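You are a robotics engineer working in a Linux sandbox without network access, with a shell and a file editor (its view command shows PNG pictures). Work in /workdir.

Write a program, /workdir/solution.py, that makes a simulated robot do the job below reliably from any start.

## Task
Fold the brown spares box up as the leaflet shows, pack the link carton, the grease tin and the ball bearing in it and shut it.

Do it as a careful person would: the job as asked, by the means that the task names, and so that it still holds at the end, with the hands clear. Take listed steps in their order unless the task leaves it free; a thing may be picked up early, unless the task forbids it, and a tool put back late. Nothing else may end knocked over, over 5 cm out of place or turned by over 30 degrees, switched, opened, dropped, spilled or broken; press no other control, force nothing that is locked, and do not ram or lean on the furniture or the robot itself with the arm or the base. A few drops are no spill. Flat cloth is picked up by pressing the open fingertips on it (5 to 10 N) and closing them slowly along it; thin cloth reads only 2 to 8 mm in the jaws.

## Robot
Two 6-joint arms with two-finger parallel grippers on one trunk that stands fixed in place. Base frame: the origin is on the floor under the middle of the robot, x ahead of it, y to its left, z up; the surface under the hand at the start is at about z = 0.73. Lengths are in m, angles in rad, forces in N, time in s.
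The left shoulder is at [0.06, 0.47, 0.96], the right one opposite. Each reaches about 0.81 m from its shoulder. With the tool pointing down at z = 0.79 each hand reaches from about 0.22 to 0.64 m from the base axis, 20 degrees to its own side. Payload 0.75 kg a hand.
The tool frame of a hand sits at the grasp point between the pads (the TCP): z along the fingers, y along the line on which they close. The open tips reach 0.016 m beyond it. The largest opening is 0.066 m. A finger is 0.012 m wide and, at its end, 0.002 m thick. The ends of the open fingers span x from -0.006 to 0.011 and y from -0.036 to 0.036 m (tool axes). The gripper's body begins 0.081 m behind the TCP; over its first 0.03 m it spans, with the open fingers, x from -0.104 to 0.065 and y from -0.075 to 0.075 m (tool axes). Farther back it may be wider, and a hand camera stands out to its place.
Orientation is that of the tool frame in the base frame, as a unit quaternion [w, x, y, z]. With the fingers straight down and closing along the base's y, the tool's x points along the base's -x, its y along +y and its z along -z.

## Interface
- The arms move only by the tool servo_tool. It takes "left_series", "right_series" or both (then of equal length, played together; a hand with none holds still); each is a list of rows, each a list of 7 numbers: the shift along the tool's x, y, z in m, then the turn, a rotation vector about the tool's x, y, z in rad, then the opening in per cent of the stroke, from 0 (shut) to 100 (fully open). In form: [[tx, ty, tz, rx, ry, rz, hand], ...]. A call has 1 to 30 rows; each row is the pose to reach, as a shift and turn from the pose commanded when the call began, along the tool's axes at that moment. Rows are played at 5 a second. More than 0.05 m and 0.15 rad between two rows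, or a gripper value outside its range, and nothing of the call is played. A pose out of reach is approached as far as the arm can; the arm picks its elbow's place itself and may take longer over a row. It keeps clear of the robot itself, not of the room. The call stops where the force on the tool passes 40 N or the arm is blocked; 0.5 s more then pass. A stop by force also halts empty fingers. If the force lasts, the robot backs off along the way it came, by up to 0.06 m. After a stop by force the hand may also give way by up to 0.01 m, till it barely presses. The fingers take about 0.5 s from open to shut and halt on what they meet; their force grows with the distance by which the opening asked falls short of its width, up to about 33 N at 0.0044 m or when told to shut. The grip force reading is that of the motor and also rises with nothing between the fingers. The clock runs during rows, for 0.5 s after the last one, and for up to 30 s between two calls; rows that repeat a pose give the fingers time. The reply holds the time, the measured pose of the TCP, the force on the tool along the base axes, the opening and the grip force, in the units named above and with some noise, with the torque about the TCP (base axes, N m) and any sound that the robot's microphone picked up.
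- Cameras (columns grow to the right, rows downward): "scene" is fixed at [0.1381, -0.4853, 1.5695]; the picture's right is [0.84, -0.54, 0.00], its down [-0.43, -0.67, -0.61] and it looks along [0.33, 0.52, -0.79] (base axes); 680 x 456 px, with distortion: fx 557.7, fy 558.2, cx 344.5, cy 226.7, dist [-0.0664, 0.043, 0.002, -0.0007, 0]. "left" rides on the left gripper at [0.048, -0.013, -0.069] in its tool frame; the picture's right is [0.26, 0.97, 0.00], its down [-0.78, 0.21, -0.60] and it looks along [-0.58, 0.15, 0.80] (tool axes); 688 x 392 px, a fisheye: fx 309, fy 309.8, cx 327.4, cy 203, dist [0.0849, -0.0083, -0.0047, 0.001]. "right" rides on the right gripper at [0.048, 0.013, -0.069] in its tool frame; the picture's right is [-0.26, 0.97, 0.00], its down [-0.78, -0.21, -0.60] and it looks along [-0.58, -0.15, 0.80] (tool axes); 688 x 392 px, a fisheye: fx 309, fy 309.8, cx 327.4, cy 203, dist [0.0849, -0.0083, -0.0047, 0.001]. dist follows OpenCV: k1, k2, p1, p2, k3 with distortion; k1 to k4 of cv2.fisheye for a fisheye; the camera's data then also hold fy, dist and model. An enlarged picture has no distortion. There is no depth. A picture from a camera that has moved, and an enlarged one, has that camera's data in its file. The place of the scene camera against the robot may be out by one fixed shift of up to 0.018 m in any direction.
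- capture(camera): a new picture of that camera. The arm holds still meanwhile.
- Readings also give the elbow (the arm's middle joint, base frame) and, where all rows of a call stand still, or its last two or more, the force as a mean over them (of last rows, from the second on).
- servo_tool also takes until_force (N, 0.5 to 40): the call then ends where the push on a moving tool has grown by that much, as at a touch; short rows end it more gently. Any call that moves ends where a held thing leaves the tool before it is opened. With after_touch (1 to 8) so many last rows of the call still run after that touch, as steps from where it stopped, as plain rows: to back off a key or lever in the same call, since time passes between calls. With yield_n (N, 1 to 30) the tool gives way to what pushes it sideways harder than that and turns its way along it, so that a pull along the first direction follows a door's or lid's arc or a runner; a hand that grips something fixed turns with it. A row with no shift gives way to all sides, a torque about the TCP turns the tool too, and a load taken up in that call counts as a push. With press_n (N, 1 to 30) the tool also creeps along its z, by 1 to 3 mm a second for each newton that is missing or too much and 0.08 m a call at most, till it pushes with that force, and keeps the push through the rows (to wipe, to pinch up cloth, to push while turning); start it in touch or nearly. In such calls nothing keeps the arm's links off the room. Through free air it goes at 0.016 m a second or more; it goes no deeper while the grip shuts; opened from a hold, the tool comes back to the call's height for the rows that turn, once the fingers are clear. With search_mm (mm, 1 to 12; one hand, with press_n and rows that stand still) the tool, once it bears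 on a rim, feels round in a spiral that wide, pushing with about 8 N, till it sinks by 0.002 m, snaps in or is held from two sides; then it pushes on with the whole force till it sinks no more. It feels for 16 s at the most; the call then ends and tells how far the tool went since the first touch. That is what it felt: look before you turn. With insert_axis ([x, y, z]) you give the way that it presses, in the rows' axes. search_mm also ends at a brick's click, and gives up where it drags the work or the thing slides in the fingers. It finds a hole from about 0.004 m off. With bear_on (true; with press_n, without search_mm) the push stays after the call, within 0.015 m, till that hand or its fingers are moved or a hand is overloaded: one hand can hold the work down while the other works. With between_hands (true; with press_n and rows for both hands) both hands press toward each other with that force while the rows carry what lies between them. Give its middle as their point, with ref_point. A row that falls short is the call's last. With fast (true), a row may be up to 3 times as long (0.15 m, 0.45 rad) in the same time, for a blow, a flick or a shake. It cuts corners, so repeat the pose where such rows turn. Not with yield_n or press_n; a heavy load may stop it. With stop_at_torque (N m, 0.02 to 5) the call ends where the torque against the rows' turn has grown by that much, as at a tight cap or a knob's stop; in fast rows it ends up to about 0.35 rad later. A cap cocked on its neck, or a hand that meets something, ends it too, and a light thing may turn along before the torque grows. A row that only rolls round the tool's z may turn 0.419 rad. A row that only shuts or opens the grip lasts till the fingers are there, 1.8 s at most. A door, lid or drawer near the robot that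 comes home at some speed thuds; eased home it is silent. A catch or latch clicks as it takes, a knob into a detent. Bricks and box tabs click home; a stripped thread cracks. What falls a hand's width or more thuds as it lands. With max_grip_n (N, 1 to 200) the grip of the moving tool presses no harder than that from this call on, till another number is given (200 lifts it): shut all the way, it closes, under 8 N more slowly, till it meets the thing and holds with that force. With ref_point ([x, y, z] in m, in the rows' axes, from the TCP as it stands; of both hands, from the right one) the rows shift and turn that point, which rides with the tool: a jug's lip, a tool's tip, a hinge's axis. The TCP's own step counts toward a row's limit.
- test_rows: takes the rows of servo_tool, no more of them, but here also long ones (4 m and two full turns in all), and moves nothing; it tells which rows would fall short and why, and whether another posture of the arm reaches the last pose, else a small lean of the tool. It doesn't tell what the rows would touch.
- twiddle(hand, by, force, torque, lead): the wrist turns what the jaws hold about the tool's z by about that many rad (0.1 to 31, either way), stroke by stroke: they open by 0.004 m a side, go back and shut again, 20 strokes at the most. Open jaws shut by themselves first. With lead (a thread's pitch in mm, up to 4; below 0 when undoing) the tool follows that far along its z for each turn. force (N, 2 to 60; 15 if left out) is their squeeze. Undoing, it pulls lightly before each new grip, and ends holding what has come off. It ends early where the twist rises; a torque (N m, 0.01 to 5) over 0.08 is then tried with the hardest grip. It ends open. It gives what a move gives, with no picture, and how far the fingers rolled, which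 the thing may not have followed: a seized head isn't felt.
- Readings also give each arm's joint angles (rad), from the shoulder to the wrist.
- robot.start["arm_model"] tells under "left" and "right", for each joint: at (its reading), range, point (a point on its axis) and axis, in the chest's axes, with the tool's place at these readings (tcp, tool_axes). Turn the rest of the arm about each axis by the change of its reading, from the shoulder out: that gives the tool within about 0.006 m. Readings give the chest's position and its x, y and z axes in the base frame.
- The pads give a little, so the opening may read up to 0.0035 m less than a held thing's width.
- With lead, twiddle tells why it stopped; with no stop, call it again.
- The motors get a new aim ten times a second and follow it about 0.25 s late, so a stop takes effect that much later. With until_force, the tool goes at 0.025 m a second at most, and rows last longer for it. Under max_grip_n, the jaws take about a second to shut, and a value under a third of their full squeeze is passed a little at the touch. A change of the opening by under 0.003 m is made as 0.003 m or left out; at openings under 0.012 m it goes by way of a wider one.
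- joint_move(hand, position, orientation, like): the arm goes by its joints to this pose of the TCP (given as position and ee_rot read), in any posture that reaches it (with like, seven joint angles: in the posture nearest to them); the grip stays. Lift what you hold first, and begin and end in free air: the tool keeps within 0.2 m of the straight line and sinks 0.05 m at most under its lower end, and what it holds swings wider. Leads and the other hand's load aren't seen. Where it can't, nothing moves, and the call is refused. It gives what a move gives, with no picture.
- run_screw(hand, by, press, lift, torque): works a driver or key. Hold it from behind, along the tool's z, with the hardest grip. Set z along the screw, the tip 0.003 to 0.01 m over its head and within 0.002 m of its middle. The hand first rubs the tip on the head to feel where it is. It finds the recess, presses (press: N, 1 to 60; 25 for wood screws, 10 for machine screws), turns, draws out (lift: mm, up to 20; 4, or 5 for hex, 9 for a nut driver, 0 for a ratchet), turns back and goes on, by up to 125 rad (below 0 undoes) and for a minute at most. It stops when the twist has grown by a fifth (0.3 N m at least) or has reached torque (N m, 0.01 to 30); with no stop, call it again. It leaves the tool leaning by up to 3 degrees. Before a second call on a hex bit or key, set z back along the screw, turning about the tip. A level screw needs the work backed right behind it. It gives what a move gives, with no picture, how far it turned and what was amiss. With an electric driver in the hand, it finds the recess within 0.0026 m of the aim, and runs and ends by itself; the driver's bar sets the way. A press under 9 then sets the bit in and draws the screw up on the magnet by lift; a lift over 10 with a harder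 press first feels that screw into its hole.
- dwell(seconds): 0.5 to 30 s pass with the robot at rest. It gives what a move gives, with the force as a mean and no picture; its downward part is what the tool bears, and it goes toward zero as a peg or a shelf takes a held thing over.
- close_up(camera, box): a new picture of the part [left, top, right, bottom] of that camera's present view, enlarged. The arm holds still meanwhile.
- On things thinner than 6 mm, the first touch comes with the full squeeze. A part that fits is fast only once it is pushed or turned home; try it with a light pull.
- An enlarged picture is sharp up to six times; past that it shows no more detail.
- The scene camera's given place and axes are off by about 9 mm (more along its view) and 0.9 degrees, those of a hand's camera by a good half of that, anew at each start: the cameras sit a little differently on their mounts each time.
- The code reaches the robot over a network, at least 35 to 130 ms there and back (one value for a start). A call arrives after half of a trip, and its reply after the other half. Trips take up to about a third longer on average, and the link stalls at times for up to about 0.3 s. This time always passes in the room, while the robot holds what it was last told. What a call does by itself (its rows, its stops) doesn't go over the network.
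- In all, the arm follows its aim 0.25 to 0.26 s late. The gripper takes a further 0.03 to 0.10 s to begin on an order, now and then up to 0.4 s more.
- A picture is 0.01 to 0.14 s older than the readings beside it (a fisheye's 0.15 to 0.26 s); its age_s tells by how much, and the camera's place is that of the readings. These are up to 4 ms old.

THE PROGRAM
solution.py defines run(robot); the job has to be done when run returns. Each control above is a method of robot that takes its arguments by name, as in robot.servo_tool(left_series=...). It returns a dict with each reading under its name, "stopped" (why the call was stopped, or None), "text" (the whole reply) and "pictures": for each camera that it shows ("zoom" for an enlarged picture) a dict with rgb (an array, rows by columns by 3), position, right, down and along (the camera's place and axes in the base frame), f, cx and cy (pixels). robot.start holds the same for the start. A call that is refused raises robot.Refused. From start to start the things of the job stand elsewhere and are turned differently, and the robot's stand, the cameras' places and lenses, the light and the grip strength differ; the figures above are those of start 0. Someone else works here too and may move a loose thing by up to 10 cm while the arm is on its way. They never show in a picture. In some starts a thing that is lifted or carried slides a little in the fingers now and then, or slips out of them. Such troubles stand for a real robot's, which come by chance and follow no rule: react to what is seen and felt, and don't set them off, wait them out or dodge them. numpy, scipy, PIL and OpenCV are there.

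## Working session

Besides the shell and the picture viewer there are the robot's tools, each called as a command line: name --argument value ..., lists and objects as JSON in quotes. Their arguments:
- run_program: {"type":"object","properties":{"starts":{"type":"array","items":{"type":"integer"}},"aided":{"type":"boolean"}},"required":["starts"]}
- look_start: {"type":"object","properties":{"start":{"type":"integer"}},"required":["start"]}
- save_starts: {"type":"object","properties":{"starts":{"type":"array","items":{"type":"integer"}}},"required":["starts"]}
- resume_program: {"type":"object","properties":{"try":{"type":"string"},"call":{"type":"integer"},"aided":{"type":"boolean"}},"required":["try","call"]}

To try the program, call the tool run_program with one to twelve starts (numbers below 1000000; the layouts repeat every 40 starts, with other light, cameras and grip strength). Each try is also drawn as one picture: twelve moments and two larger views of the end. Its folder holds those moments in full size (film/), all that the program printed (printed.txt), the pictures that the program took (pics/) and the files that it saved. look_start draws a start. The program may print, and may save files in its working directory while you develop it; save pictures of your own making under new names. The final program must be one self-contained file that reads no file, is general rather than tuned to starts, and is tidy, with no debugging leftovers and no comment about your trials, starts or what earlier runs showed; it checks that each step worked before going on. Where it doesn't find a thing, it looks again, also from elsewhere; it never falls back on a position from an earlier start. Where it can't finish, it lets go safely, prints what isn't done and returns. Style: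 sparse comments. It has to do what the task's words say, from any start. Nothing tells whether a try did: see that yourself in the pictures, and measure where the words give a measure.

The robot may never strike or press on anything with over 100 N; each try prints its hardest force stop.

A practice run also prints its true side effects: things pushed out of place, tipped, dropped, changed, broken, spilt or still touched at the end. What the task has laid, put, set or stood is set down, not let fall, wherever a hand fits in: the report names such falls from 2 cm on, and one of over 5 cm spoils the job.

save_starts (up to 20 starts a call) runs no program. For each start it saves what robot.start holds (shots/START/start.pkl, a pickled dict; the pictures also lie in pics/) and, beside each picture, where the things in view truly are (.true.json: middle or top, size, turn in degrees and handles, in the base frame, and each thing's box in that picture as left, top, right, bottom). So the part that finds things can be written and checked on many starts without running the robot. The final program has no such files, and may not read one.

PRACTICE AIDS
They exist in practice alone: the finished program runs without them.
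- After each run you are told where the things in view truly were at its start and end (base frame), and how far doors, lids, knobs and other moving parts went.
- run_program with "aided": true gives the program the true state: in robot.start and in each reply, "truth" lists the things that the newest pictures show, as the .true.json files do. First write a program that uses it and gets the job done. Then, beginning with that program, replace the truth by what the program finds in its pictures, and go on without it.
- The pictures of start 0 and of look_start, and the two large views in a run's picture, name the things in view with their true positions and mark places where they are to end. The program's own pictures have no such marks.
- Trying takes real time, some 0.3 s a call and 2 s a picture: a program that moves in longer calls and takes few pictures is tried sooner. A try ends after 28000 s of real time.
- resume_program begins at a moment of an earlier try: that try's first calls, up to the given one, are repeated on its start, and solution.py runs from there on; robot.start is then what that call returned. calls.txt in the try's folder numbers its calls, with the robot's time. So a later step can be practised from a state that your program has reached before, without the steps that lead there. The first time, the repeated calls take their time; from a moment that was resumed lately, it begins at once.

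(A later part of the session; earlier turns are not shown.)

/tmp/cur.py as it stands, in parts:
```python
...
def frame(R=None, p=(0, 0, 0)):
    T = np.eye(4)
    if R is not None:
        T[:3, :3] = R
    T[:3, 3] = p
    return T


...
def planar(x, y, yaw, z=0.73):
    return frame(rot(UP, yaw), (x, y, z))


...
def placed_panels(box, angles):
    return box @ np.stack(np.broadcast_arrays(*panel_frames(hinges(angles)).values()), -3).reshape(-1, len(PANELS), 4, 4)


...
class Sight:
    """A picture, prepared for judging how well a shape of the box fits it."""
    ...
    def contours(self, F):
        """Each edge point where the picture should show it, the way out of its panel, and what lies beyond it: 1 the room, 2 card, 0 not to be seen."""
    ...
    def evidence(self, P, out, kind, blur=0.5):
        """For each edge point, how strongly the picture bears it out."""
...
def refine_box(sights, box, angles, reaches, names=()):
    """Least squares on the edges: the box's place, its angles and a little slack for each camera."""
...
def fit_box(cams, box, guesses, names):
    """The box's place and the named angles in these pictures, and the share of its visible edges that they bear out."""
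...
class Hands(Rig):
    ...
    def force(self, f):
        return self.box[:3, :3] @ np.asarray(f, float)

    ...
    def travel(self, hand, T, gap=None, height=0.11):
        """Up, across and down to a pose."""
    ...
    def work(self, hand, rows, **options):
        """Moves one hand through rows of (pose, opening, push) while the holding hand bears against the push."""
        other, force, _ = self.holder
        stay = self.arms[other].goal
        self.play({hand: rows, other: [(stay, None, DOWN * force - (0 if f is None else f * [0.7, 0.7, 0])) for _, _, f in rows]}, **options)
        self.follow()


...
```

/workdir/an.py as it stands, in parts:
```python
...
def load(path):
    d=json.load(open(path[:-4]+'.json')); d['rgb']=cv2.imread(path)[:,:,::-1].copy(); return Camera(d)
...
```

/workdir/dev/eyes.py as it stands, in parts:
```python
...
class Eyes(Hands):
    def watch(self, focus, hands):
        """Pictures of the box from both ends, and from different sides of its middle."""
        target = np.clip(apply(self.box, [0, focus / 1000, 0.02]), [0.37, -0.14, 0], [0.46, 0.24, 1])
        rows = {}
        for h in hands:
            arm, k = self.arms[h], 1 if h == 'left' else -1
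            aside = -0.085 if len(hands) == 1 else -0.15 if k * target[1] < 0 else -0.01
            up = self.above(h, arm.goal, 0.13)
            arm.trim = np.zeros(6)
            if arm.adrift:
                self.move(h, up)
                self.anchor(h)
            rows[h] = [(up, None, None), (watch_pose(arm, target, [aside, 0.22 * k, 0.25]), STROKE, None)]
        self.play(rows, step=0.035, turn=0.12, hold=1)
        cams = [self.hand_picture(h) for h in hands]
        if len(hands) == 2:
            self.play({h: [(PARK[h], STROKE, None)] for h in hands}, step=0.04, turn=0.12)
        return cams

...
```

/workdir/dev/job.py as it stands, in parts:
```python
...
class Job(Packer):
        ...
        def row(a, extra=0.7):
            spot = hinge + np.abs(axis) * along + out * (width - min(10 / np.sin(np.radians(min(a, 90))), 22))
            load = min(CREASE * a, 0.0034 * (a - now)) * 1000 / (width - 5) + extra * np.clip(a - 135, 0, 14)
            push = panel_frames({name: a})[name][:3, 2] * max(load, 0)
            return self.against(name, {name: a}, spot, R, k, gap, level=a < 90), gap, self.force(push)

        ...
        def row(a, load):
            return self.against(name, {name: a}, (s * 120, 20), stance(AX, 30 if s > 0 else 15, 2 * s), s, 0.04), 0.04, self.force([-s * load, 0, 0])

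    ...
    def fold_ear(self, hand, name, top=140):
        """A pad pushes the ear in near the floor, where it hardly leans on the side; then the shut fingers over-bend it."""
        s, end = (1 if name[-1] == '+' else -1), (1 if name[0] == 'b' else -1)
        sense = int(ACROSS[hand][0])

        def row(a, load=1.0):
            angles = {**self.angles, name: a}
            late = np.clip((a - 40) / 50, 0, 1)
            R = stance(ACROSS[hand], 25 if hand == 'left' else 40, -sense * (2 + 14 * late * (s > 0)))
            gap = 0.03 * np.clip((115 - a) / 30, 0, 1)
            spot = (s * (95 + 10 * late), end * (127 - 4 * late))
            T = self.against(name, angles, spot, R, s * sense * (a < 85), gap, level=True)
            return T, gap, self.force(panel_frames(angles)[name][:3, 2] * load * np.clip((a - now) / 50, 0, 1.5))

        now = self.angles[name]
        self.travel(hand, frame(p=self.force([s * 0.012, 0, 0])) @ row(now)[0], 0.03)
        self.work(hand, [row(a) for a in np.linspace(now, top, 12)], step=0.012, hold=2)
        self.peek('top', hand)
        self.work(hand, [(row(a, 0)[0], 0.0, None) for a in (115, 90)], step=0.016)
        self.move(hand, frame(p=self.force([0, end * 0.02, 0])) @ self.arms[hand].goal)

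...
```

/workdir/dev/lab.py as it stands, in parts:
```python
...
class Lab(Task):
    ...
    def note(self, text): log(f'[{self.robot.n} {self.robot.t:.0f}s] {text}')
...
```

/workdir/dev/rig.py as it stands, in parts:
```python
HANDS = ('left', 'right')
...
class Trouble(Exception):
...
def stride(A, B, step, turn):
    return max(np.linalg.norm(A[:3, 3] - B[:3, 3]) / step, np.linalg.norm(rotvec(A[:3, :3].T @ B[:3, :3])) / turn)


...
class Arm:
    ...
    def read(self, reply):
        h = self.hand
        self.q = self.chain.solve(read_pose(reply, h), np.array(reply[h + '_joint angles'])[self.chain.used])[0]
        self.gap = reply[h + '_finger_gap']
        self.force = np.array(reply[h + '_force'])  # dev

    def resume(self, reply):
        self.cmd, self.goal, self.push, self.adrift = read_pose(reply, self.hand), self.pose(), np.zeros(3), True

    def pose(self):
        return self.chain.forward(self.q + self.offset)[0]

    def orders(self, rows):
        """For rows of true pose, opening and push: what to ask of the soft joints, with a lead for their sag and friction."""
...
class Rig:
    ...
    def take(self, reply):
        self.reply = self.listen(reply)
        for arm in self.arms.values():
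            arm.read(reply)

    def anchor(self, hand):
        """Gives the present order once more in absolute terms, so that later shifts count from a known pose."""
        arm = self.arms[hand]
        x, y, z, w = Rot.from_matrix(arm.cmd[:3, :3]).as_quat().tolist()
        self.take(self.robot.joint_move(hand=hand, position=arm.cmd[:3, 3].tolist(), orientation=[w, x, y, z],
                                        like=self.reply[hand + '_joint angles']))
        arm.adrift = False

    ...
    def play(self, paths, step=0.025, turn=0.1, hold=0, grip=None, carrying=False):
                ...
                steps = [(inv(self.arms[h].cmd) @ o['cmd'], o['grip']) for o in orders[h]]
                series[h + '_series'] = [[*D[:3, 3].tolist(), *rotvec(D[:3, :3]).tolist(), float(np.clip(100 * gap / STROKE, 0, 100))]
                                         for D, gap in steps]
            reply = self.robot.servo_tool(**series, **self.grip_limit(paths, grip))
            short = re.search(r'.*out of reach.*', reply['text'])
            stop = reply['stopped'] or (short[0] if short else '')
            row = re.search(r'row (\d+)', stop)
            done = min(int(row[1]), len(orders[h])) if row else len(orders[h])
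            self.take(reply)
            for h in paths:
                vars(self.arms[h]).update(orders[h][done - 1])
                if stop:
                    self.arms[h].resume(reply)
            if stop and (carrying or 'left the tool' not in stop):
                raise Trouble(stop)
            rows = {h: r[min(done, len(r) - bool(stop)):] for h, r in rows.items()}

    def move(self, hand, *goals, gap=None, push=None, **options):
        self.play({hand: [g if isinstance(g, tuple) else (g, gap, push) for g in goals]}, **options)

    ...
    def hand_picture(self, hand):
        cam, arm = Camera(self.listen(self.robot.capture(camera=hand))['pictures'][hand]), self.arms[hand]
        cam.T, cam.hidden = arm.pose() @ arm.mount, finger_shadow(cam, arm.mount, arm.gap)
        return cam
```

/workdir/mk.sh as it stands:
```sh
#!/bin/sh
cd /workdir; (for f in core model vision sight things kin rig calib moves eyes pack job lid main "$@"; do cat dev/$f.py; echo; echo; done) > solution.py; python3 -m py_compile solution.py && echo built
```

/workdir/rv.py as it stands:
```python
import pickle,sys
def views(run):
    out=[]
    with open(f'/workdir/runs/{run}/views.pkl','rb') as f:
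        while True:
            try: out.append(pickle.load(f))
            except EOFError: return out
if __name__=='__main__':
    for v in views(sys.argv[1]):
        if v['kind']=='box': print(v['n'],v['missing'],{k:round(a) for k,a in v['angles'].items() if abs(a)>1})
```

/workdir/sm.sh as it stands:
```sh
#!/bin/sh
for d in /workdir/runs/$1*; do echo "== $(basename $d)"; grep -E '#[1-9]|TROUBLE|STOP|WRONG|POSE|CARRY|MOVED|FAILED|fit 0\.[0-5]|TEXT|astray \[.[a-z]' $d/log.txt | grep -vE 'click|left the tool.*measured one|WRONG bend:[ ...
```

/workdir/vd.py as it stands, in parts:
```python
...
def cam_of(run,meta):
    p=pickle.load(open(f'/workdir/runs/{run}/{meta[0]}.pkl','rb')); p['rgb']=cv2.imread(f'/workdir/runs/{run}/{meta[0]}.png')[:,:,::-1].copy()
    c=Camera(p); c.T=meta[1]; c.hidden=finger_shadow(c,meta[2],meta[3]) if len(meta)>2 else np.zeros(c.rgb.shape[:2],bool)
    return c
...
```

```bash
cd /workdir; grep -n 'joint_move' runs/090_start43/calls.txt | tr '\n' ';'; echo; python3 - <<'E'
import json,glob,pickle,numpy as np
caps=[l.split()[0] for l in open('runs/090_start43/calls.txt') if 'capture' in l]
fs=sorted(f for f in glob.glob('runs/090_start43/pics/*.json') if not f.split('/')[-1].startswith('000'))
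for c,f in list(zip(caps,fs))[17:]:
    d=json.load(open(f))
    if 'right' in f: print(c,f.split('/')[-1],np.round(d['position'],3),np.round(d['along'],2))
print()
for f in sorted(glob.glob('runs/091_start43/v0[0-2]*_right.pkl'))[8:]+sorted(glob.glob('runs/097_start43/v*_right.pkl')):
    d=pickle.load(open(f,'rb')); print(f.split('/')[-1],np.round(d['position'],3),np.round(d['along'],2))
E
```

```text
2:2 4.6 s joint_move;3:3 5.4 s joint_move;253:253 543.8 s joint_move;
40 050_right.json [ 0.282 -0.282  1.021] [ 0.73  0.09 -0.68]
42 053_right.json [ 0.408 -0.376  1.032] [ 0.26  0.7  -0.66]
44 055_right.json [ 0.409 -0.375  1.032] [ 0.26  0.7  -0.67]
46 058_right.json [ 0.28  -0.283  1.02 ] [ 0.73  0.1  -0.68]
48 060_right.json [ 0.433 -0.287  0.873] [ 0.55  0.1  -0.83]
58 072_right.json [ 0.408 -0.376  1.033] [ 0.26  0.7  -0.67]
60 075_right.json [ 0.282 -0.282  1.022] [ 0.73  0.1  -0.68]
62 077_right.json [ 0.512 -0.277  0.872] [ 0.59  0.08 -0.81]
71 088_right.json [ 0.408 -0.378  1.034] [ 0.26  0.7  -0.66]
73 091_right.json [ 0.281 -0.283  1.022] [ 0.73  0.1  -0.68]
78 097_right.json [ 0.27  -0.205  0.995] [ 0.52  0.69 -0.49]
101 125_right.json [ 0.26  -0.043  0.995] [ 0.53  0.69 -0.5 ]
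113 139_right.json [ 0.258 -0.044  0.994] [ 0.53  0.69 -0.49]
128 157_right.json [ 0.261 -0.044  0.995] [ 0.53  0.69 -0.49]
145 177_right.json [ 0.261 -0.045  0.992] [ 0.53  0.69 -0.5 ]
161 195_right.json [ 0.266 -0.044  0.994] [ 0.53  0.68 -0.5 ]
178 214_right.json [ 0.256 -0.046  0.991] [ 0.54  0.69 -0.49]
200 238_right.json [ 0.257 -0.074  0.991] [ 0.53  0.69 -0.49]
218 258_right.json [ 0.263 -0.074  0.993] [ 0.54  0.69 -0.49]
235 277_right.json [ 0.264 -0.072  0.992] [ 0.54  0.69 -0.49]
258 302_right.json [ 0.262 -0.073  1.017] [ 0.56  0.71 -0.42]
283 329_right.json [ 0.26  -0.073  1.019] [ 0.56  0.71 -0.42]
300 347_right.json [ 0.262 -0.075  1.02 ] [ 0.56  0.72 -0.42]
313 361_right.json [ 0.252 -0.126  1.014] [ 0.56  0.71 -0.42]
333 382_right.json [ 0.259 -0.127  1.013] [ 0.56  0.72 -0.42]
352 402_right.json [ 0.261 -0.127  1.015] [ 0.56  0.72 -0.42]
372 423_right.json [ 0.26  -0.126  1.015] [ 0.56  0.72 -0.42]
391 443_right.json [ 0.261 -0.125  1.015] [ 0.56  0.71 -0.42]

v0040_right.pkl [ 0.282 -0.281  1.021] [ 0.73  0.09 -0.68]
v0042_right.pkl [ 0.408 -0.376  1.032] [ 0.27  0.7  -0.66]
v0046_right.pkl [ 0.409 -0.376  1.032] [ 0.26  0.7  -0.66]
v0048_right.pkl [ 0.28  -0.282  1.02 ] [ 0.73  0.1  -0.68]
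v0050_right.pkl [ 0.431 -0.287  0.872] [ 0.55  0.09 -0.83]
v0060_right.pkl [ 0.408 -0.375  1.032] [ 0.27  0.7  -0.66]
v0062_right.pkl [ 0.283 -0.282  1.022] [ 0.73  0.09 -0.68]
v0064_right.pkl [ 0.51  -0.278  0.871] [ 0.58  0.08 -0.81]
v0072_right.pkl [ 0.408 -0.378  1.032] [ 0.27  0.7  -0.67]
v0074_right.pkl [ 0.282 -0.283  1.021] [ 0.73  0.1  -0.68]
v0080_right.pkl [ 0.268 -0.202  0.994] [ 0.53  0.69 -0.49]
v0103_right.pkl [ 0.26  -0.039  0.994] [ 0.54  0.69 -0.49]
v0118_right.pkl [ 0.26  -0.044  0.995] [ 0.53  0.69 -0.49]
v0134_right.pkl [ 0.264 -0.046  0.995] [ 0.54  0.68 -0.49]
v0153_right.pkl [ 0.261 -0.043  0.993] [ 0.53  0.69 -0.49]
v0171_right.pkl [ 0.261 -0.041  0.997] [ 0.54  0.69 -0.49]
v0195_right.pkl [ 0.258 -0.072  0.996] [ 0.53  0.69 -0.49]
v0215_right.pkl [ 0.264 -0.07   0.995] [ 0.54  0.69 -0.49]
v0235_right.pkl [ 0.264 -0.068  0.994] [ 0.53  0.69 -0.49]
v0259_right.pkl [ 0.263 -0.068  0.995] [ 0.54  0.69 -0.49]
v0273_right.pkl [ 0.257 -0.124  0.994] [ 0.53  0.69 -0.49]
v0295_right.pkl [ 0.26  -0.117  0.993] [ 0.53  0.69 -0.49]
v0284_right.pkl [ 0.258 -0.12   0.996] [ 0.53  0.69 -0.49]
v0308_right.pkl [ 0.264 -0.125  0.995] [ 0.53  0.69 -0.49]
```

```bash
cd /workdir; sed -n '234,260p' runs/090_start43/calls.txt | tr '\n' ';'; echo; for d in runs/078* runs/085* runs/091*; do echo "$(basename $d): $(awk '/fold the back ears in/{f=1} /fold the front ears/{f=0} f&&/peek top|TROUBLE|back ears/{print}' $d/log.txt | sed 's/.*tip//; s/F \[[^]]*\] gap [0-9]*//; s/| off.*//; s/.*fold the back ears in//' | tr '\n' ';')"; done | cut -c1-330
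```

```text
234 506.0 s capture;235 506.1 s capture;236 509.4 s servo_tool;237 516.9 s servo_tool;238 517.7 s servo_tool;239 518.4 s servo_tool;240 519.2 s servo_tool;241 520.3 s servo_tool;242 521.9 s servo_tool;243 526.7 s servo_tool;244 531.1 s servo_tool;245 532.3 s servo_tool;246 533.0 s servo_tool;247 536.2 s servo_tool;248 537.4 s servo_tool;249 538.8 s servo_tool;250 540.5 s servo_tool;251 541.9 s servo_tool;252 543.0 s servo_tool;253 543.8 s joint_move;254 547.6 s servo_tool;255 553.6 s servo_tool;256 557.6 s servo_tool;257 557.6 s capture;258 557.7 s capture;259 561.1 s servo_tool;260 576.7 s servo_tool;
078_start1:  #0; [-46.9  61.2  22.2]  | bear-=131 side-=81 ; [50.4 54.9 23.4]  | bear+=140 bear-=67 side+=85 ;
078_start14:  #0; [-44.6  61.3  20.9]  | bear-=121 side-=78 ; [54.1 57.8 23.4]  | bear+=0 bear-=62 side+=129 side-=85 ; #1; [49.8 58.2 22.5]  | bear+=130 side+=82 ;
078_start2:  #0; [-45.8  59.6  21.2]  | bear-=132 side-=80 ; [51.3 55.4 23.6]  | bear+=141 bear-=68 side+=86 ;
078_start20:  #0; [-46.7  60.8  20.7]  | bear-=133 side-=82 ; [51.6 57.5 22.4]  | bear+=141 bear-=69 side+=85 ;
078_start26:  #0; [-47.2  59.8  21.7]  | bear-=130 side-=80 ; [51.  56.6 23. ]  | bear+=136 bear-=67 side+=85 ;
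078_start33:  #0; [-47.3  59.2  21.5]  | bear-=132 side-=81 ; [51.  56.9 22.1]  | bear+=140 bear-=68 side+=86 ;
078_start38:  #0; [-46.9  60.3  21.9]  | bear-=133 side-=82 ; [49.9 57.1 22.2]  | bear+=140 bear-=69 side+=85 ;
078_start9:  #0; [-46.2  61.4  20.2]  | bear-=141 side-=88 ; [51.1 57.  23.3]  | bear+=138 bear-=73 side+=86 side-=84 ;
085_start2:  #0; [-46.4  59.9  20.3]  | bear-=128 side-=80 ; [50.4 57.2 23. ]  | bear+=140 bear-=66 side+=85 ;
091_start43:  #0; [-47.2  61.   20.9]  | bear-=136 side-=85 ; [52.3 57.5 22.8]  | bear+=133 bear-=70 side+=82 side-=82 ;
091_start44:  #0; [-45.1  60.7  22. ]  | bear-=124 fear-=-31 side-=81 ; [54.9 60.1 24.5]  | bear+=0 bear-=64 side+=128 side-=86 ; #1; [51.3 57.4 22.7]  | bear+=138 side+=86 ;
091_start45:  #0; [-43.6  59.9  21.8]  | bear-=123 fear-=-31 side-=81 ; [56.5 56.  22.9]  | bear+=1 bear-=63 side+=122 side-=84 ; #1; [51.3 56.  22.5]  | bear+=138 side+=87 ;
091_start46:  #0; [-44.3  60.9  21.6]  | bear-=140 side-=87 ; [54.1 55.7 22.2]  | bear+=142 bear-=73 side+=87 side-=83 ;
091_start48:  #0; [-49.5  59.6  22. ]  | bear-=133 side-=78 ; [51.  56.4 23.3]  | bear+=139 bear-=69 side+=85 ;
091_start50:  #0; [-47.4  60.5  21.9]  | bear-=131 side-=81 ; [50.6 57.5 22.3]  | bear+=140 bear-=67 side+=86 ;
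```

```bash
cd /workdir; python3 - <<'E'
import re
def sub(f,a,b):
    s=open(f).read(); assert s.count(a)==1,(f,a,s.count(a)); open(f,'w').write(s.replace(a,b))
sub('dev/rig.py','''            self.take(reply)
            for h in paths:
                vars(self.arms[h]).update(orders[h][done - 1])
                if stop:
                    self.arms[h].resume(reply)
            if stop and (carrying or 'left the tool' not in stop):
                raise Trouble(stop)
''','''            self.take(reply)
            if stop and (carrying or 'left the tool' not in stop):
                for h, arm in self.arms.items():
                    arm.grip = orders[h][done - 1]['grip'] if h in paths else arm.grip
                    arm.resume(reply)
                raise Trouble(stop)
            for h in paths:
                vars(self.arms[h]).update(orders[h][done - 1])
                if stop:
                    self.arms[h].resume(reply)
''')
sub('dev/eyes.py','''        cams = [self.hand_picture(h) for h in hands]
''','''        for h in hands:
            if stride(self.arms[h].pose(), self.arms[h].goal, 0.008, 0.03) > 1:
                self.note(f'    DRIFT {h} {((self.arms[h].pose() - self.arms[h].goal)[:3, 3] * 1000).round()}')
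                self.anchor(h)
        cams = [self.hand_picture(h) for h in hands]
''')
sub('dev/job.py','''spot = (s * (95 + 10 * late), end * (127 - 4 * late))''','''spot = (s * np.interp(a, (-40, 0, 70), (96, 92, 105)), end * (129 - 6 * late))''')
sub('dev/job.py','''self.travel(hand, frame(p=self.force([s * 0.012, 0, 0])) @ row(now)[0], 0.03)
        self.work(hand, [row(a) for a in np.linspace(now, top, 12)], step=0.012, hold=2)''','''self.travel(hand, frame(p=self.force([s * 0.008, 0, 0])) @ row(now)[0], 0.046)
        self.work(hand, [row(a) for a in np.linspace(now, top, 12)], step=0.012, hold=2)''')
E
sed -i 's/CARRY|MOVED/CARRY|DRIFT|MOVED/' sm.sh; cat dev/sight.py; cat ov.py vd.py vt.py
```

```text
RANGES = {'side-': (-3, 150), 'side+': (-3, 150), 'bear-': (-70, 140), 'bear+': (-70, 140), 'fear-': (-70, 140), 'fear+': (-70, 140),
          'front': (0, 96), 'bend': (-3, 186), 'back': (0, 93), 'lid': (-3, 99), 'wing-': (-3, 150), 'wing+': (-3, 150), 'flap': (-3, 120)}
LINKED = {'side-': ('bear-', 'fear-'), 'side+': ('bear+', 'fear+'), 'front': ('bend',), 'back': ('lid',)}


def hinges(angles):
    """Shares the inner wall's bend between its two creases, which lie too close together to be told apart."""
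    top = np.interp(angles['bend'], (-20, 20, 50, 68, 110, 180, 200), (-3, 3, 36, 48, 55, 90, 100))
    return {**angles, 'top': top, 'inner': angles['bend'] - top}


def contour_samples(spacing=10.0):
    """Points along each panel's cut edges and crease: panel number, place, outward normal, whether cut. And a map of the panels."""
    out, chart = [], np.full((300, 560), 255, np.uint8)
    for j, (parent, at, axis, outline, cut) in enumerate(PANELS.values()):
        V = np.array(outline, float)
        cv2.fillPoly(chart, [np.round((V + (150, 205))[:, ::-1] * 8).astype(np.int32)], j, shift=3)
        for i, (a, b) in enumerate(zip(V, np.roll(V, -1, 0))):
            if i in cut or (parent and np.abs((np.array([a, b]) - at) @ [axis[1], -axis[0]]).max() < 0.1):
                n = unit([b[1] - a[1], a[0] - b[0]])
                n *= np.sign(n @ (a - V.mean(0)))
                m = max(1, round(np.linalg.norm(b - a) / spacing))
                out += [(j, [*(a + (b - a) * (k + 0.5) / m) / 1000, CARD / 2000, 1], [*n, 0, 0], i in cut) for k in range(m)]
    return [np.array(column) for column in zip(*out)] + [chart]


OWNER, SPOT, OUTWARD, CUT, CHART = contour_samples()


def normed(v):
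    return v / np.maximum(np.linalg.norm(v, axis=-1, keepdims=True), 1e-9)


def placed_panels(box, angles):
    return box @ np.stack(np.broadcast_arrays(*panel_frames(hinges(angles)).values()), -3).reshape(-1, len(PANELS), 4, 4)


def first_hit(F, eye, P):
    """How far behind each point (m) the ray through it first meets a panel."""
    F, d = F.astype(np.float32), (P - eye).astype(np.float32)
    e = ((eye.astype(np.float32) - F[..., None, :3, 3]) @ F[..., :3, :3] * 1000 + np.float32([150.5, 205.5, -CARD / 2])).swapaxes(-1, -2)
    local = F[..., :3, :3].swapaxes(-1, -2) @ d.swapaxes(-1, -2)[:, None]
    t = -e[:, :, 2] / (local[:, :, 2] + 1e-9)
    x, y = (np.clip(e[:, :, k] + t * local[:, :, k], 0, CHART.shape[k] - 1).astype(np.int32) for k in (0, 1))
    t[(CHART[x, y] != np.arange(len(PANELS))[:, None]) | (t < 0)] = np.inf
    return (t.min(1) / 1000 - 1) * np.linalg.norm(d, axis=-1)


class Sight:
    """A picture, prepared for judging how well a shape of the box fits it."""

    def __init__(self, cam):
        self.cam, self.eye = cam, cam.T[:3, 3]
        im = cv2.GaussianBlur(cam.rgb.astype(np.float32), (0, 0), 0.8) + 3
        warmth = np.log(im[..., 0] / im[..., 2])
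        card, _ = card_mask(cam.rgb)
        warmth -= np.median(warmth[card]) if card.any() else 0.55
        card = np.clip(warmth / 0.3 + 1.3, 0, 1) * np.clip(3.5 - warmth / 0.2, 0, 1) * np.clip((im[..., 0] / im[..., 1] - 0.92) / 0.1, 0, 1)
        light = np.log(im.mean(2) + 10)
        gx, gy = np.gradient(light, axis=1), np.gradient(light, axis=0)
        self.steps = cv2.GaussianBlur(np.dstack([gx * gx, gx * gy, gy * gy]), (0, 0), 1.1)
        rows, cols = np.indices(light.shape)
        self.shown = (in_picture(cam, np.dstack([cols, rows])) & ~cam.hidden).astype(np.float32)
        self.card = {blur: cv2.GaussianBlur(card * self.shown, (0, 0), blur) / (cv2.GaussianBlur(self.shown, (0, 0), blur) + 1e-4) for blur in (0.5, 3, 8)}

    def contours(self, F):
        """Each edge point where the picture should show it, the way out of its panel, and what lies beyond it: 1 the room, 2 card, 0 not to be seen."""
        own = F[:, OWNER]
        P, N, Z = (own @ SPOT[..., None])[..., :3, 0], (own @ OUTWARD[..., None])[..., :3, 0], own[..., :3, 2]
        out = normed(np.cross(P - self.eye, np.cross(N, Z)))
        out *= np.where((out * N).sum(-1, keepdims=True) < 0, -1, 1)
        here, beyond = np.split(first_hit(F, self.eye, np.concatenate([P, P + out * 0.004], 1)), 2, 1)
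        kind = (here > -0.002) * np.where(np.isinf(beyond), 1, 2 * (beyond > 0.008))
        rim = (kind == 1) | ~CUT | (((P - self.eye) * N).sum(-1) > 0)
        return P + out * (np.abs((out * Z).sum(-1)) * rim * CARD / 2000)[..., None], out, kind

    def pixels(self, P, out):
        uv = self.cam.project(P)
        return uv, normed(self.cam.project(P + out * 0.001) - uv)

    def step(self, uv, n):
        J = sample(self.steps, uv)
        return np.sqrt(np.maximum(J[..., 0] * n[..., 0] ** 2 + 2 * J[..., 1] * n[..., 0] * n[..., 1] + J[..., 2] * n[..., 1] ** 2, 0))

    def evidence(self, P, out, kind, blur=0.5):
        """For each edge point, how strongly the picture bears it out."""
        uv, n = self.pixels(P, out)
        inside, outside = (sample(self.card[blur], uv + n * k * (blur + 1.2)) for k in (-1, 1))
        fit = inside - outside
        if blur < 1:
            step = self.step(uv, n)
            fit = np.where(kind == 1, fit, inside * outside * step**2 / (step**2 + 0.03**2))
        return (fit - 0.3) * sample(self.shown, uv) * ((kind == 1) | (kind > 0) & (blur < 1))

    def find_edges(self, P, out, kind, reach):
        """Where the picture shows the edge near each point, with its direction and a weight."""
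        uv, n = self.pixels(P, out)
        steps = np.arange(-reach - 1, reach + 1.1, 0.5)
        line = uv[:, None] + steps[:, None] * n[:, None]
        card = sample(self.card[0.5], line)
        step = self.step(line, n[:, None]) * card
        at, size = steepest(np.where(kind[:, None] == 1, card, -(np.cumsum(step, 1) - step / 2) * 2) , steps)
        weight = np.clip(size / 0.15 - 0.4, 0, 1) * np.where(kind == 1, 1, 0.5 * (kind == 2)) * sample(self.shown, line).min(1)
        return uv + n * at[:, None], n, weight


def support(sights, box, angles):
    F = placed_panels(box, angles)
    return sum(s.evidence(*s.contours(F)) for s in sights)


def shift_box(sights, box, angles, reach, turn, blur):
    """The best place of the box in this shape, on a grid round box."""
    shifts = np.linspace(-reach, reach, 2 * int(reach * 700 / blur) + 1)
    x, y = (g.ravel() for g in np.meshgrid(shifts, shifts))
    moves = np.column_stack([x, y, 0 * x])[:, None]
    best = (-np.inf, box)
    for yaw in np.linspace(-turn, turn, 2 * int(turn * 2.4 / blur) + 1):
        turned, score = box @ planar(0, 0, yaw, 0), 0
        for s in sights:
            P, out, kind = (v[0] for v in s.contours(placed_panels(turned, angles)))
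            score = score + (s.evidence(P[kind == 1] + moves, out[kind == 1], kind[kind == 1], blur)).sum(1)
        if np.max(score) > best[0]:
            best = (np.max(score), frame(p=moves[np.argmax(score), 0]) @ turned)
    return best[1]


def scan_hinges(sights, box, angles, guesses, names, thorough):
    """Tries each hinge through its range, and linked ones together. An angle far from all guesses needs more evidence."""
    def scan(*groups):
        grids = np.meshgrid(*[values for _, values in groups])
        trial = {name: grid.ravel() for (linked, _), grid in zip(groups, grids) for name in linked}
        doubt = sum(np.min([np.minimum(np.abs(a - g[name]) / 5, 5) for g in guesses], 0) for name, a in trial.items())
        parts = [{name: a[i:i + 100] for name, a in trial.items()} for i in range(0, len(doubt), 100)]
        best = np.argmax(np.concatenate([support(sights, box, {**angles, **part}).sum(1) for part in parts]) - doubt)
        angles.update({name: a[best] for name, a in trial.items()})

    angles = dict(angles)
    for name in names:
        children = [n for n in LINKED.get(name, ()) if n in names]
        if children and thorough:
            scan(([name], np.arange(*RANGES[name], 3)), (children, np.arange(*RANGES[children[0]], 5)))
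        scan(([name], np.r_[np.arange(*RANGES[name], 3), angles[name], [g[name] for g in guesses]]))
        if len(children) == 1 and angles[name] > 5:
            scan(*[([n], angles[n] + np.arange(-15, 16, 3)) for n in (name, *children)])
    return angles


def refine_box(sights, box, angles, reaches, names=()):
    """Least squares on the edges: the box's place, its angles and a little slack for each camera."""
    prior = np.r_[0.02, 0.02, 0.1, np.full(len(names), 0.12), np.tile([0.001] * 3 + [0.005] * 3, len(sights))]

    def unpack(x):
        return box @ planar(x[0], x[1], np.degrees(x[2]), 0), {**angles, **{n: angles[n] + np.degrees(a) for n, a in zip(names, x[3:])}}

    def residual(x):
        F = placed_panels(*unpack(x))[0]
        out = []
        for s, slack, (k, local, seen, n, weight) in zip(sights, x[3 + len(names):].reshape(-1, 6), found):
            uv = s.cam.pixels((inv(s.cam.T @ nudge(slack)) @ F[OWNER[k]] @ local)[:, :3, 0])
            out.append(((seen - uv) * n).sum(1) * weight)
        return np.concatenate(out)

    x = np.zeros(len(prior))
    for reach in reaches:
        F, found = placed_panels(*unpack(x)), []
        for s, slack in zip(sights, x[3 + len(names):].reshape(-1, 6)):
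            P, out, kind = (v[0] for v in s.contours(F))
            seen, n, weight = s.find_edges(apply(s.cam.T @ inv(nudge(slack)) @ inv(s.cam.T), P), out, kind, reach)
            k = weight > 0.1
            found.append((k, np.linalg.solve(F[0, OWNER[k]], np.insert(P[k], 3, 1, 1)[..., None]), seen[k], n[k], weight[k]))
        x, _ = gauss_newton(residual, x, prior, max(1.0, reach / 3), 2)
    return unpack(x)


def fit_box(cams, box, guesses, names):
    """The box's place and the named angles in these pictures, and the share of its visible edges that they bear out."""
    def coarse(B, angles, wide):
        B = shift_box(sights, B, angles, 0.14, 40, 8) if wide else B
        B, _ = refine_box(sights, shift_box(sights, B, angles, 0.03, 6, 3), angles, (5, 3))
        return support(sights, B, angles).sum(), B, angles

    def fine(B, angles, thorough):
        for full in (thorough, False):
            B, angles = refine_box(sights, B, scan_hinges(sights, B, angles, guesses, names, full), (3, 2), names)
        F = placed_panels(B, angles)
        fits = np.concatenate([s.evidence(*s.contours(F))[0] for s in sights])
        return fits.sum(), B, hinges(angles), np.sum(fits > 0.1) / max(np.sum(fits != 0), 60)

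    def best(results):
        return max(results, key=lambda r: r[0])

    sights = [Sight(cam) for cam in cams]
    found = fine(*best(coarse(box, g, False) for g in guesses)[1:], False)
    if found[3] < 0.6:
        found = best([found, fine(*best(coarse(box, g, True) for g in guesses)[1:], False)])
    if found[3] < 0.93 and len(names) > 7:
        found = best([found, fine(*found[1:3], True), fine(box, guesses[0], True)])
    return found[1:]
"""ov.py run:n[:hand] ... overlay of edge points (green = borne out, red = not) for the fitted box"""
import sys; sys.path.insert(0,'/workdir')
from vd import *
ims=[]
for a in sys.argv[1:]:
    run,n,*h=a.split(':'); v=[v for v in views(run) if v['kind']=='box' and v['n']==int(n)][0]
    cams=[cam_of(run,v['cams'][k]) for k in HANDS if k in v['cams']]
    G=[v['before'][1]]+[{**v['before'][1],**v['hoped']}]*bool(v['hoped'])
    B,A,q=fit_box(cams,v['before'][0],G,v['loose'])
    if h and h[0]=='t': B,A=v['box'],{**A,**{k:x for k,x in v['angles'].items() if k in ('back','lid')}}
    F=placed_panels(B,A)
    for cam in cams:
        s=Sight(cam); P,out,kind=s.contours(F); e=s.evidence(P,out,kind)[0]; uv=cam.project(P[0]); z=3
        im=cv2.resize(cam.rgb[:,:,::-1],None,fx=z,fy=z,interpolation=cv2.INTER_CUBIC)
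        for (u,w),f,k in zip(uv,e,kind[0]):
            if f!=0: cv2.circle(im,(int((u+.5)*z),int((w+.5)*z)),3 if k==1 else 2,(0,255,0) if f>0.1 else (0,0,255),-1)
        c=(np.clip(uv[e!=0].mean(0),[115,100],[688-115,392-100])*z).astype(int); ims.append(im[c[1]-300:c[1]+300,c[0]-345:c[0]+345])
while len(ims)%2: ims.append(ims[0]*0)
cv2.imwrite('/workdir/pics/m.png',np.vstack([np.hstack(ims[i:i+2]) for i in range(0,len(ims),2)]))
"""vision data helpers"""
import sys,pickle,os,glob
_cwd=os.getcwd(); os.chdir('/tmp'); sys.path.insert(0,'/workdir')
import solution as S
from solution import *
os.chdir(_cwd)
from rv import views
from mont import montage
def cam_of(run,meta):
    p=pickle.load(open(f'/workdir/runs/{run}/{meta[0]}.pkl','rb')); p['rgb']=cv2.imread(f'/workdir/runs/{run}/{meta[0]}.png')[:,:,::-1].copy()
    c=Camera(p); c.T=meta[1]; c.hidden=finger_shadow(c,meta[2],meta[3]) if len(meta)>2 else np.zeros(c.rgb.shape[:2],bool)
    return c
def wire(cam,box,angles,col=(0,0,255),z=2,im=None):
    if im is None: im=cv2.resize(cam.rgb[:,:,::-1],None,fx=z,fy=z,interpolation=cv2.INTER_CUBIC)
    F=panel_frames(angles)
    for n,p in PANELS.items():
        V=np.array(p[3],float); t=np.linspace(0,1,8)[:,None,None]
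        Q=(V*(1-t)+np.roll(V,-1,0)*t).transpose(1,0,2).reshape(-1,2)
        uv=cam.project(apply(box@F[n],np.c_[Q,np.full(len(Q),1.5)]/1000))
        cv2.polylines(im,[(((uv+.5)*z-.5)*16).astype(np.int32)],True,col,1,cv2.LINE_AA,4)
    return im
"""offline test of fit_box: vt.py run[,run] [indices]"""
from vd import *
import time, multiprocessing as mp
cv2.setNumThreads(1)
def red(A): return {n:(A.get('top',0)+A.get('inner',0) if n=='bend' else A.get(n,0)) for n in RANGES}
def one(job):
    run,v=job; t=time.process_time()
    cams=[cam_of(run,v['cams'][h]) for h in HANDS if h in v['cams']]
    old,true=red(v['before'][1]),red(v['angles']); rng=np.random.default_rng(v['n'])
    guess={n:(true[n]+rng.normal()*6 if abs(true[n]-old[n])>8 else old[n]) for n in old}
    G=[old,guess] if guess!=old and not os.environ.get('NOG') else [old]
    names=list(RANGES)
    if old['bend']>170 or true['bend']>170: G=[old,guess]
    if old['bend']>170:
        names=[n for n in names if n[:4] not in ('side','fear','fron','bend') and not (n[:4]=='bear' and guess['back']>45)]
        for g in G: g.update({'side-':89,'side+':89,'fear-':90,'fear+':90,'front':89.5,'bend':179})
    B,A,q=fit_box(cams,v['before'][0],G,names)
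    d=inv(v['box'])@B
    return run,v['n'],np.r_[d[:2,3]*1000,yaw_of(d)],{n:A[n]-true[n] for n in true},true,q,time.process_time()-t,B,A,v['missing']
if __name__=='__main__':
    runs=[os.path.basename(r) for a in sys.argv[1].split(',') for r in sorted(glob.glob(f'runs/{a}*')) if os.path.exists(r+'/views.pkl')]
    jobs=[(r,v) for r in runs for v in views(r) if v['kind']=='box' and (len(sys.argv)<3 or v['n'] in eval(sys.argv[2]))]
    with mp.Pool(2) as p: R=p.map(one,jobs,1)
    pickle.dump(R,open('/tmp/vt.pkl','wb'))
    for run,n,d,e,true,q,t,B,A,miss in R:
        bad={k:(round(true[k]),round(x)) for k,x in e.items() if abs(x)>5+3*(k=='bend') and not (true['bend']>170 and k in ('bend','fear-','fear+','front'))}
        if bad or np.abs(d[:2]).max()>3 or abs(d[2])>1 or len(sys.argv)>2: print(run,n,d.round(1),f'q{q:.2f}',' '.join(f'{k}={a}{b:+d}' for k,(a,b) in bad.items()))
    D=np.array([r[2] for r in R]); print(len(R),'pose mean',D.mean(0).round(2),'sd',D.std(0).round(2),'t',np.mean([r[6] for r in R]).round(1),'q',np.percentile([r[5] for r in R],[0,5,50]).round(2))
    print({k:(round(float(np.median([r[3][k] for r in R])),1),round(float(np.percentile(np.abs([r[3][k] for r in R]),90)),1)) for k in RANGES})
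```

```bash
cd /workdir; ./mk.sh lab x; for d in runs/078* runs/085* runs/089* runs/091*; do echo "$(basename $d): $(awk '/checkpoint shut/{f=1} f&&/ fit | look /{print}' $d/log.txt | sed 's/ [0-9]*s\] *fit//; s/.*look ([^)]*)//; s/| off.*//; s/|.*//' | tr '\n' ' ')"; done | cut -c1-250; python3 ov.py 091_start43:714:t 091_start48:739:t
```

```text
built
078_start1: [807 0.92   [815 0.58  WRONG back:96/90 lid:56/62  [836 0.65  POSE [ 3.5 -1.8] 0.1  
078_start14: [777 0.93   [785 0.79  WRONG back:96/90 lid:57/63  [806 0.74  POSE [ 2.6 -2.8] -0.3  
078_start2: 
078_start20: [714 0.71   [722 0.83  WRONG back:96/90 lid:56/62  [743 0.41 [747 0.56  WRONG back:84/89  
078_start26: [680 0.86   [688 0.56  WRONG back:96/90 lid:58/64 POSE [-4.7  1.6] -0.7  [709 0.74  WRONG back:82/89 POSE [-2.2 -5.2] -1.2  
078_start33: 
078_start38: 
078_start9: [760 0.85   [768 0.81  POSE [3.4 2. ] -0.1  [789 0.67  POSE [ 4.3 -0.1] 0.0  
085_start2: [677 0.91   [685 0.76  WRONG back:96/91 lid:57/63  [706 0.71  POSE [ 3.2 -3.3] -0.1  
089_start2: [660 0.91   [668 0.74  WRONG back:96/91 lid:57/63  [689 0.66  POSE [ 3.3 -1.4] 0.2  
091_start43: [685 0.76   [693 0.76  WRONG back:96/90 lid:55/61  [714 0.41 [718 0.51   
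091_start44: [768 0.96   [777 0.74  WRONG back:96/90 lid:56/63  [798 0.68   
091_start45: 
091_start46: [726 0.94   [734 0.77  WRONG back:96/90 lid:56/62  [755 0.66  POSE [ 3.4 -3.5] -0.2  
091_start48: [731 0.91   [739 0.50  WRONG back:8/90 lid:-1/63  [760 0.81   
091_start50: [664 0.94   [672 0.79  WRONG back:95/90 lid:58/63  [693 0.66   Traceback (most recent call last):
  File "/workdir/ov.py", line 6, in <module>
    run,n,*h=a.split(':'); v=[v for v in views(run) if v['kind']=='box' and v['n']==int(n)][0]
                             ~~~~~~~~~~~~~~~~~~~~~~~~~~~~~~~~~~~~~~~~~~~~~~~~~~~~~~~~~~~~~~^^^
IndexError: list index out of range
```

```bash
cd /workdir; python3 ov.py 091_start43:718 091_start44:798
```

```text
(no output)
```

View /workdir/pics/m.png

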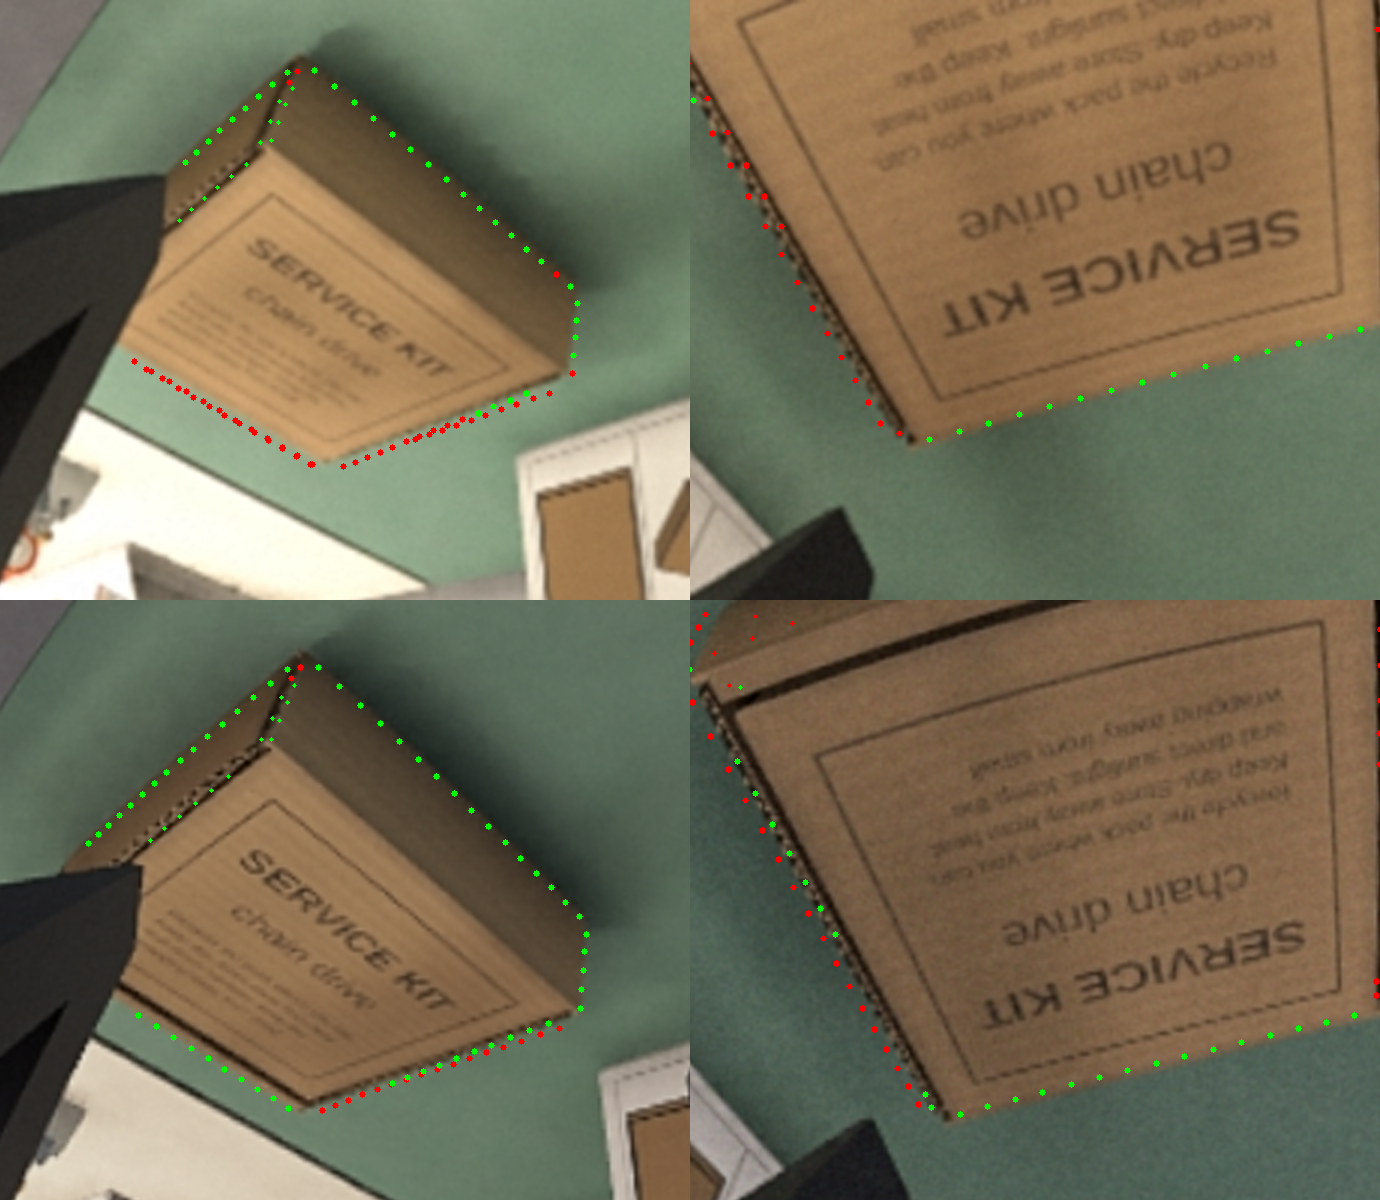

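```bash
cd /workdir; cat > /tmp/sc.py <<'E'
import sys; sys.path.insert(0,'/workdir')
from vd import *
import multiprocessing as mp
cv2.setNumThreads(1)
def share(sights,B,A,offs):
    F=placed_panels(B,A); fits=[]
    for s in sights:
        P,out,kind=s.contours(F)
        e=np.array([s.evidence(P+out*d,out,kind)[0] for d in offs]); fits.append(np.where(e[0]!=0,e.max(0),0))
    fits=np.concatenate(fits); return np.sum(fits>0.1)/max(np.sum(fits!=0),60)
def one(job):
    run,v=job
    cams=[cam_of(run,v['cams'][h]) for h in HANDS if h in v['cams']]; sights=[Sight(c) for c in cams]
    G=[v['before'][1]]+[{**v['before'][1],**v['hoped']}]*bool(v['hoped'])
    B,A,q=fit_box(cams,v['before'][0],G,v['loose'])
    O=[(0,),(0,-0.0015,0.0015),(0,-0.0015,-0.003,0.0015)]
    r=[share(sights,B,A,o) for o in O]
    W=[]
    for dB,dA in ((planar(0.02,0.015,4,0),{}),(np.eye(4),dict(back=52,lid=53)),(np.eye(4),dict(lid=A['lid']-8))):
        if dA and A['back']<45: continue
        A2={**A,**dA}; B2=B@dB
        if dA: B2,_=refine_box(sights,B2,A2,(5,3))
        W.append(share(sights,B2,A2,O[2]))
    return f"{run} {v['n']} {len(cams)} back {A['back']:.0f}/{v['angles']['back']:.0f} rise {A['back']+A['lid']:.0f}/{v['angles']['back']+v['angles']['lid']:.0f} {np.round(r,2)} wrong {np.round(W,2)}"
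runs=[os.path.basename(r) for a in sys.argv[1].split(',') for r in sorted(glob.glob(f'/workdir/runs/{a}*')) if os.path.exists(r+'/views.pkl')]
jobs=[(r,v) for r in runs for v in views(r) if v['kind']=='box' and len(v['loose'])==2 and v['angles']['back']>30]
with mp.Pool(2) as p: print('\n'.join(p.map(one,jobs,1)))
E
python3 /tmp/sc.py 078,085,087,088,091
```

```text
078_start1 815 1 back 96/90 rise 152/152 [0.58 0.86 0.88] wrong [0.21 0.47 0.86]
078_start1 836 2 back 88/88 rise 178/180 [0.65 0.88 0.96] wrong [0.13 0.44 0.81]
078_start14 785 1 back 96/90 rise 152/153 [0.79 0.9  0.91] wrong [0.2  0.48 0.84]
078_start14 806 2 back 88/88 rise 178/181 [0.74 0.82 0.93] wrong [0.16 0.47 0.77]
078_start20 722 1 back 96/90 rise 152/152 [0.83 0.89 0.9 ] wrong [0.25 0.41 0.84]
078_start20 747 2 back 84/89 rise 179/181 [0.56 0.75 0.96] wrong [0.22 0.38 0.79]
078_start26 688 1 back 96/90 rise 153/154 [0.56 0.89 0.9 ] wrong [0.26 0.49 0.73]
078_start26 709 2 back 82/89 rise 176/181 [0.74 0.88 0.9 ] wrong [0.19 0.41 0.75]
078_start9 768 1 back 93/90 rise 153/154 [0.81 0.95 0.95] wrong [0.26 0.47 0.76]
078_start9 789 2 back 84/88 rise 177/180 [0.67 0.89 0.9 ] wrong [0.12 0.47 0.81]
085_start2 685 1 back 96/91 rise 153/153 [0.76 0.84 0.87] wrong [0.23 0.48 0.75]
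085_start2 706 2 back 87/88 rise 178/181 [0.71 0.8  0.94] wrong [0.15 0.48 0.8 ]
087_start2 668 1 back 78/91 rise 133/132 [0.71 0.85 0.88] wrong [0.18 0.63 0.7 ]
087_start2 689 2 back 67/53 rise 171/74 [0.56 0.69 0.72] wrong [0.08 0.48 0.55]
088_start2 668 1 back 96/91 rise 151/152 [0.72 0.88 0.89] wrong [0.2  0.45 0.78]
088_start2 689 2 back 88/88 rise 178/180 [0.66 0.83 0.95] wrong [0.16 0.5  0.79]
091_start43 693 1 back 96/90 rise 151/152 [0.76 0.89 0.91] wrong [0.19 0.48 0.78]
091_start43 718 2 back 86/87 rise 177/179 [0.51 0.83 0.98] wrong [0.22 0.4  0.77]
091_start44 777 1 back 96/90 rise 153/153 [0.74 0.88 0.91] wrong [0.28 0.42 0.8 ]
091_start44 798 2 back 89/88 rise 178/180 [0.68 0.84 0.94] wrong [0.13 0.45 0.79]
091_start46 734 1 back 96/90 rise 152/153 [0.77 0.84 0.89] wrong [0.18 0.47 0.78]
091_start46 755 2 back 86/88 rise 177/181 [0.66 0.89 0.9 ] wrong [0.15 0.51 0.75]
091_start48 739 1 back 8/90 rise 7/154 [0.5  0.56 0.56] wrong [0.2]
091_start48 760 2 back 89/88 rise 178/180 [0.81 0.83 0.97] wrong [0.14 0.46 0.73]
091_start50 672 1 back 95/90 rise 153/154 [0.79 0.88 0.89] wrong [0.23 0.52 0.69]
091_start50 693 2 back 88/88 rise 177/180 [0.66 0.98 0.98] wrong [0.12 0.44 0.77]
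```

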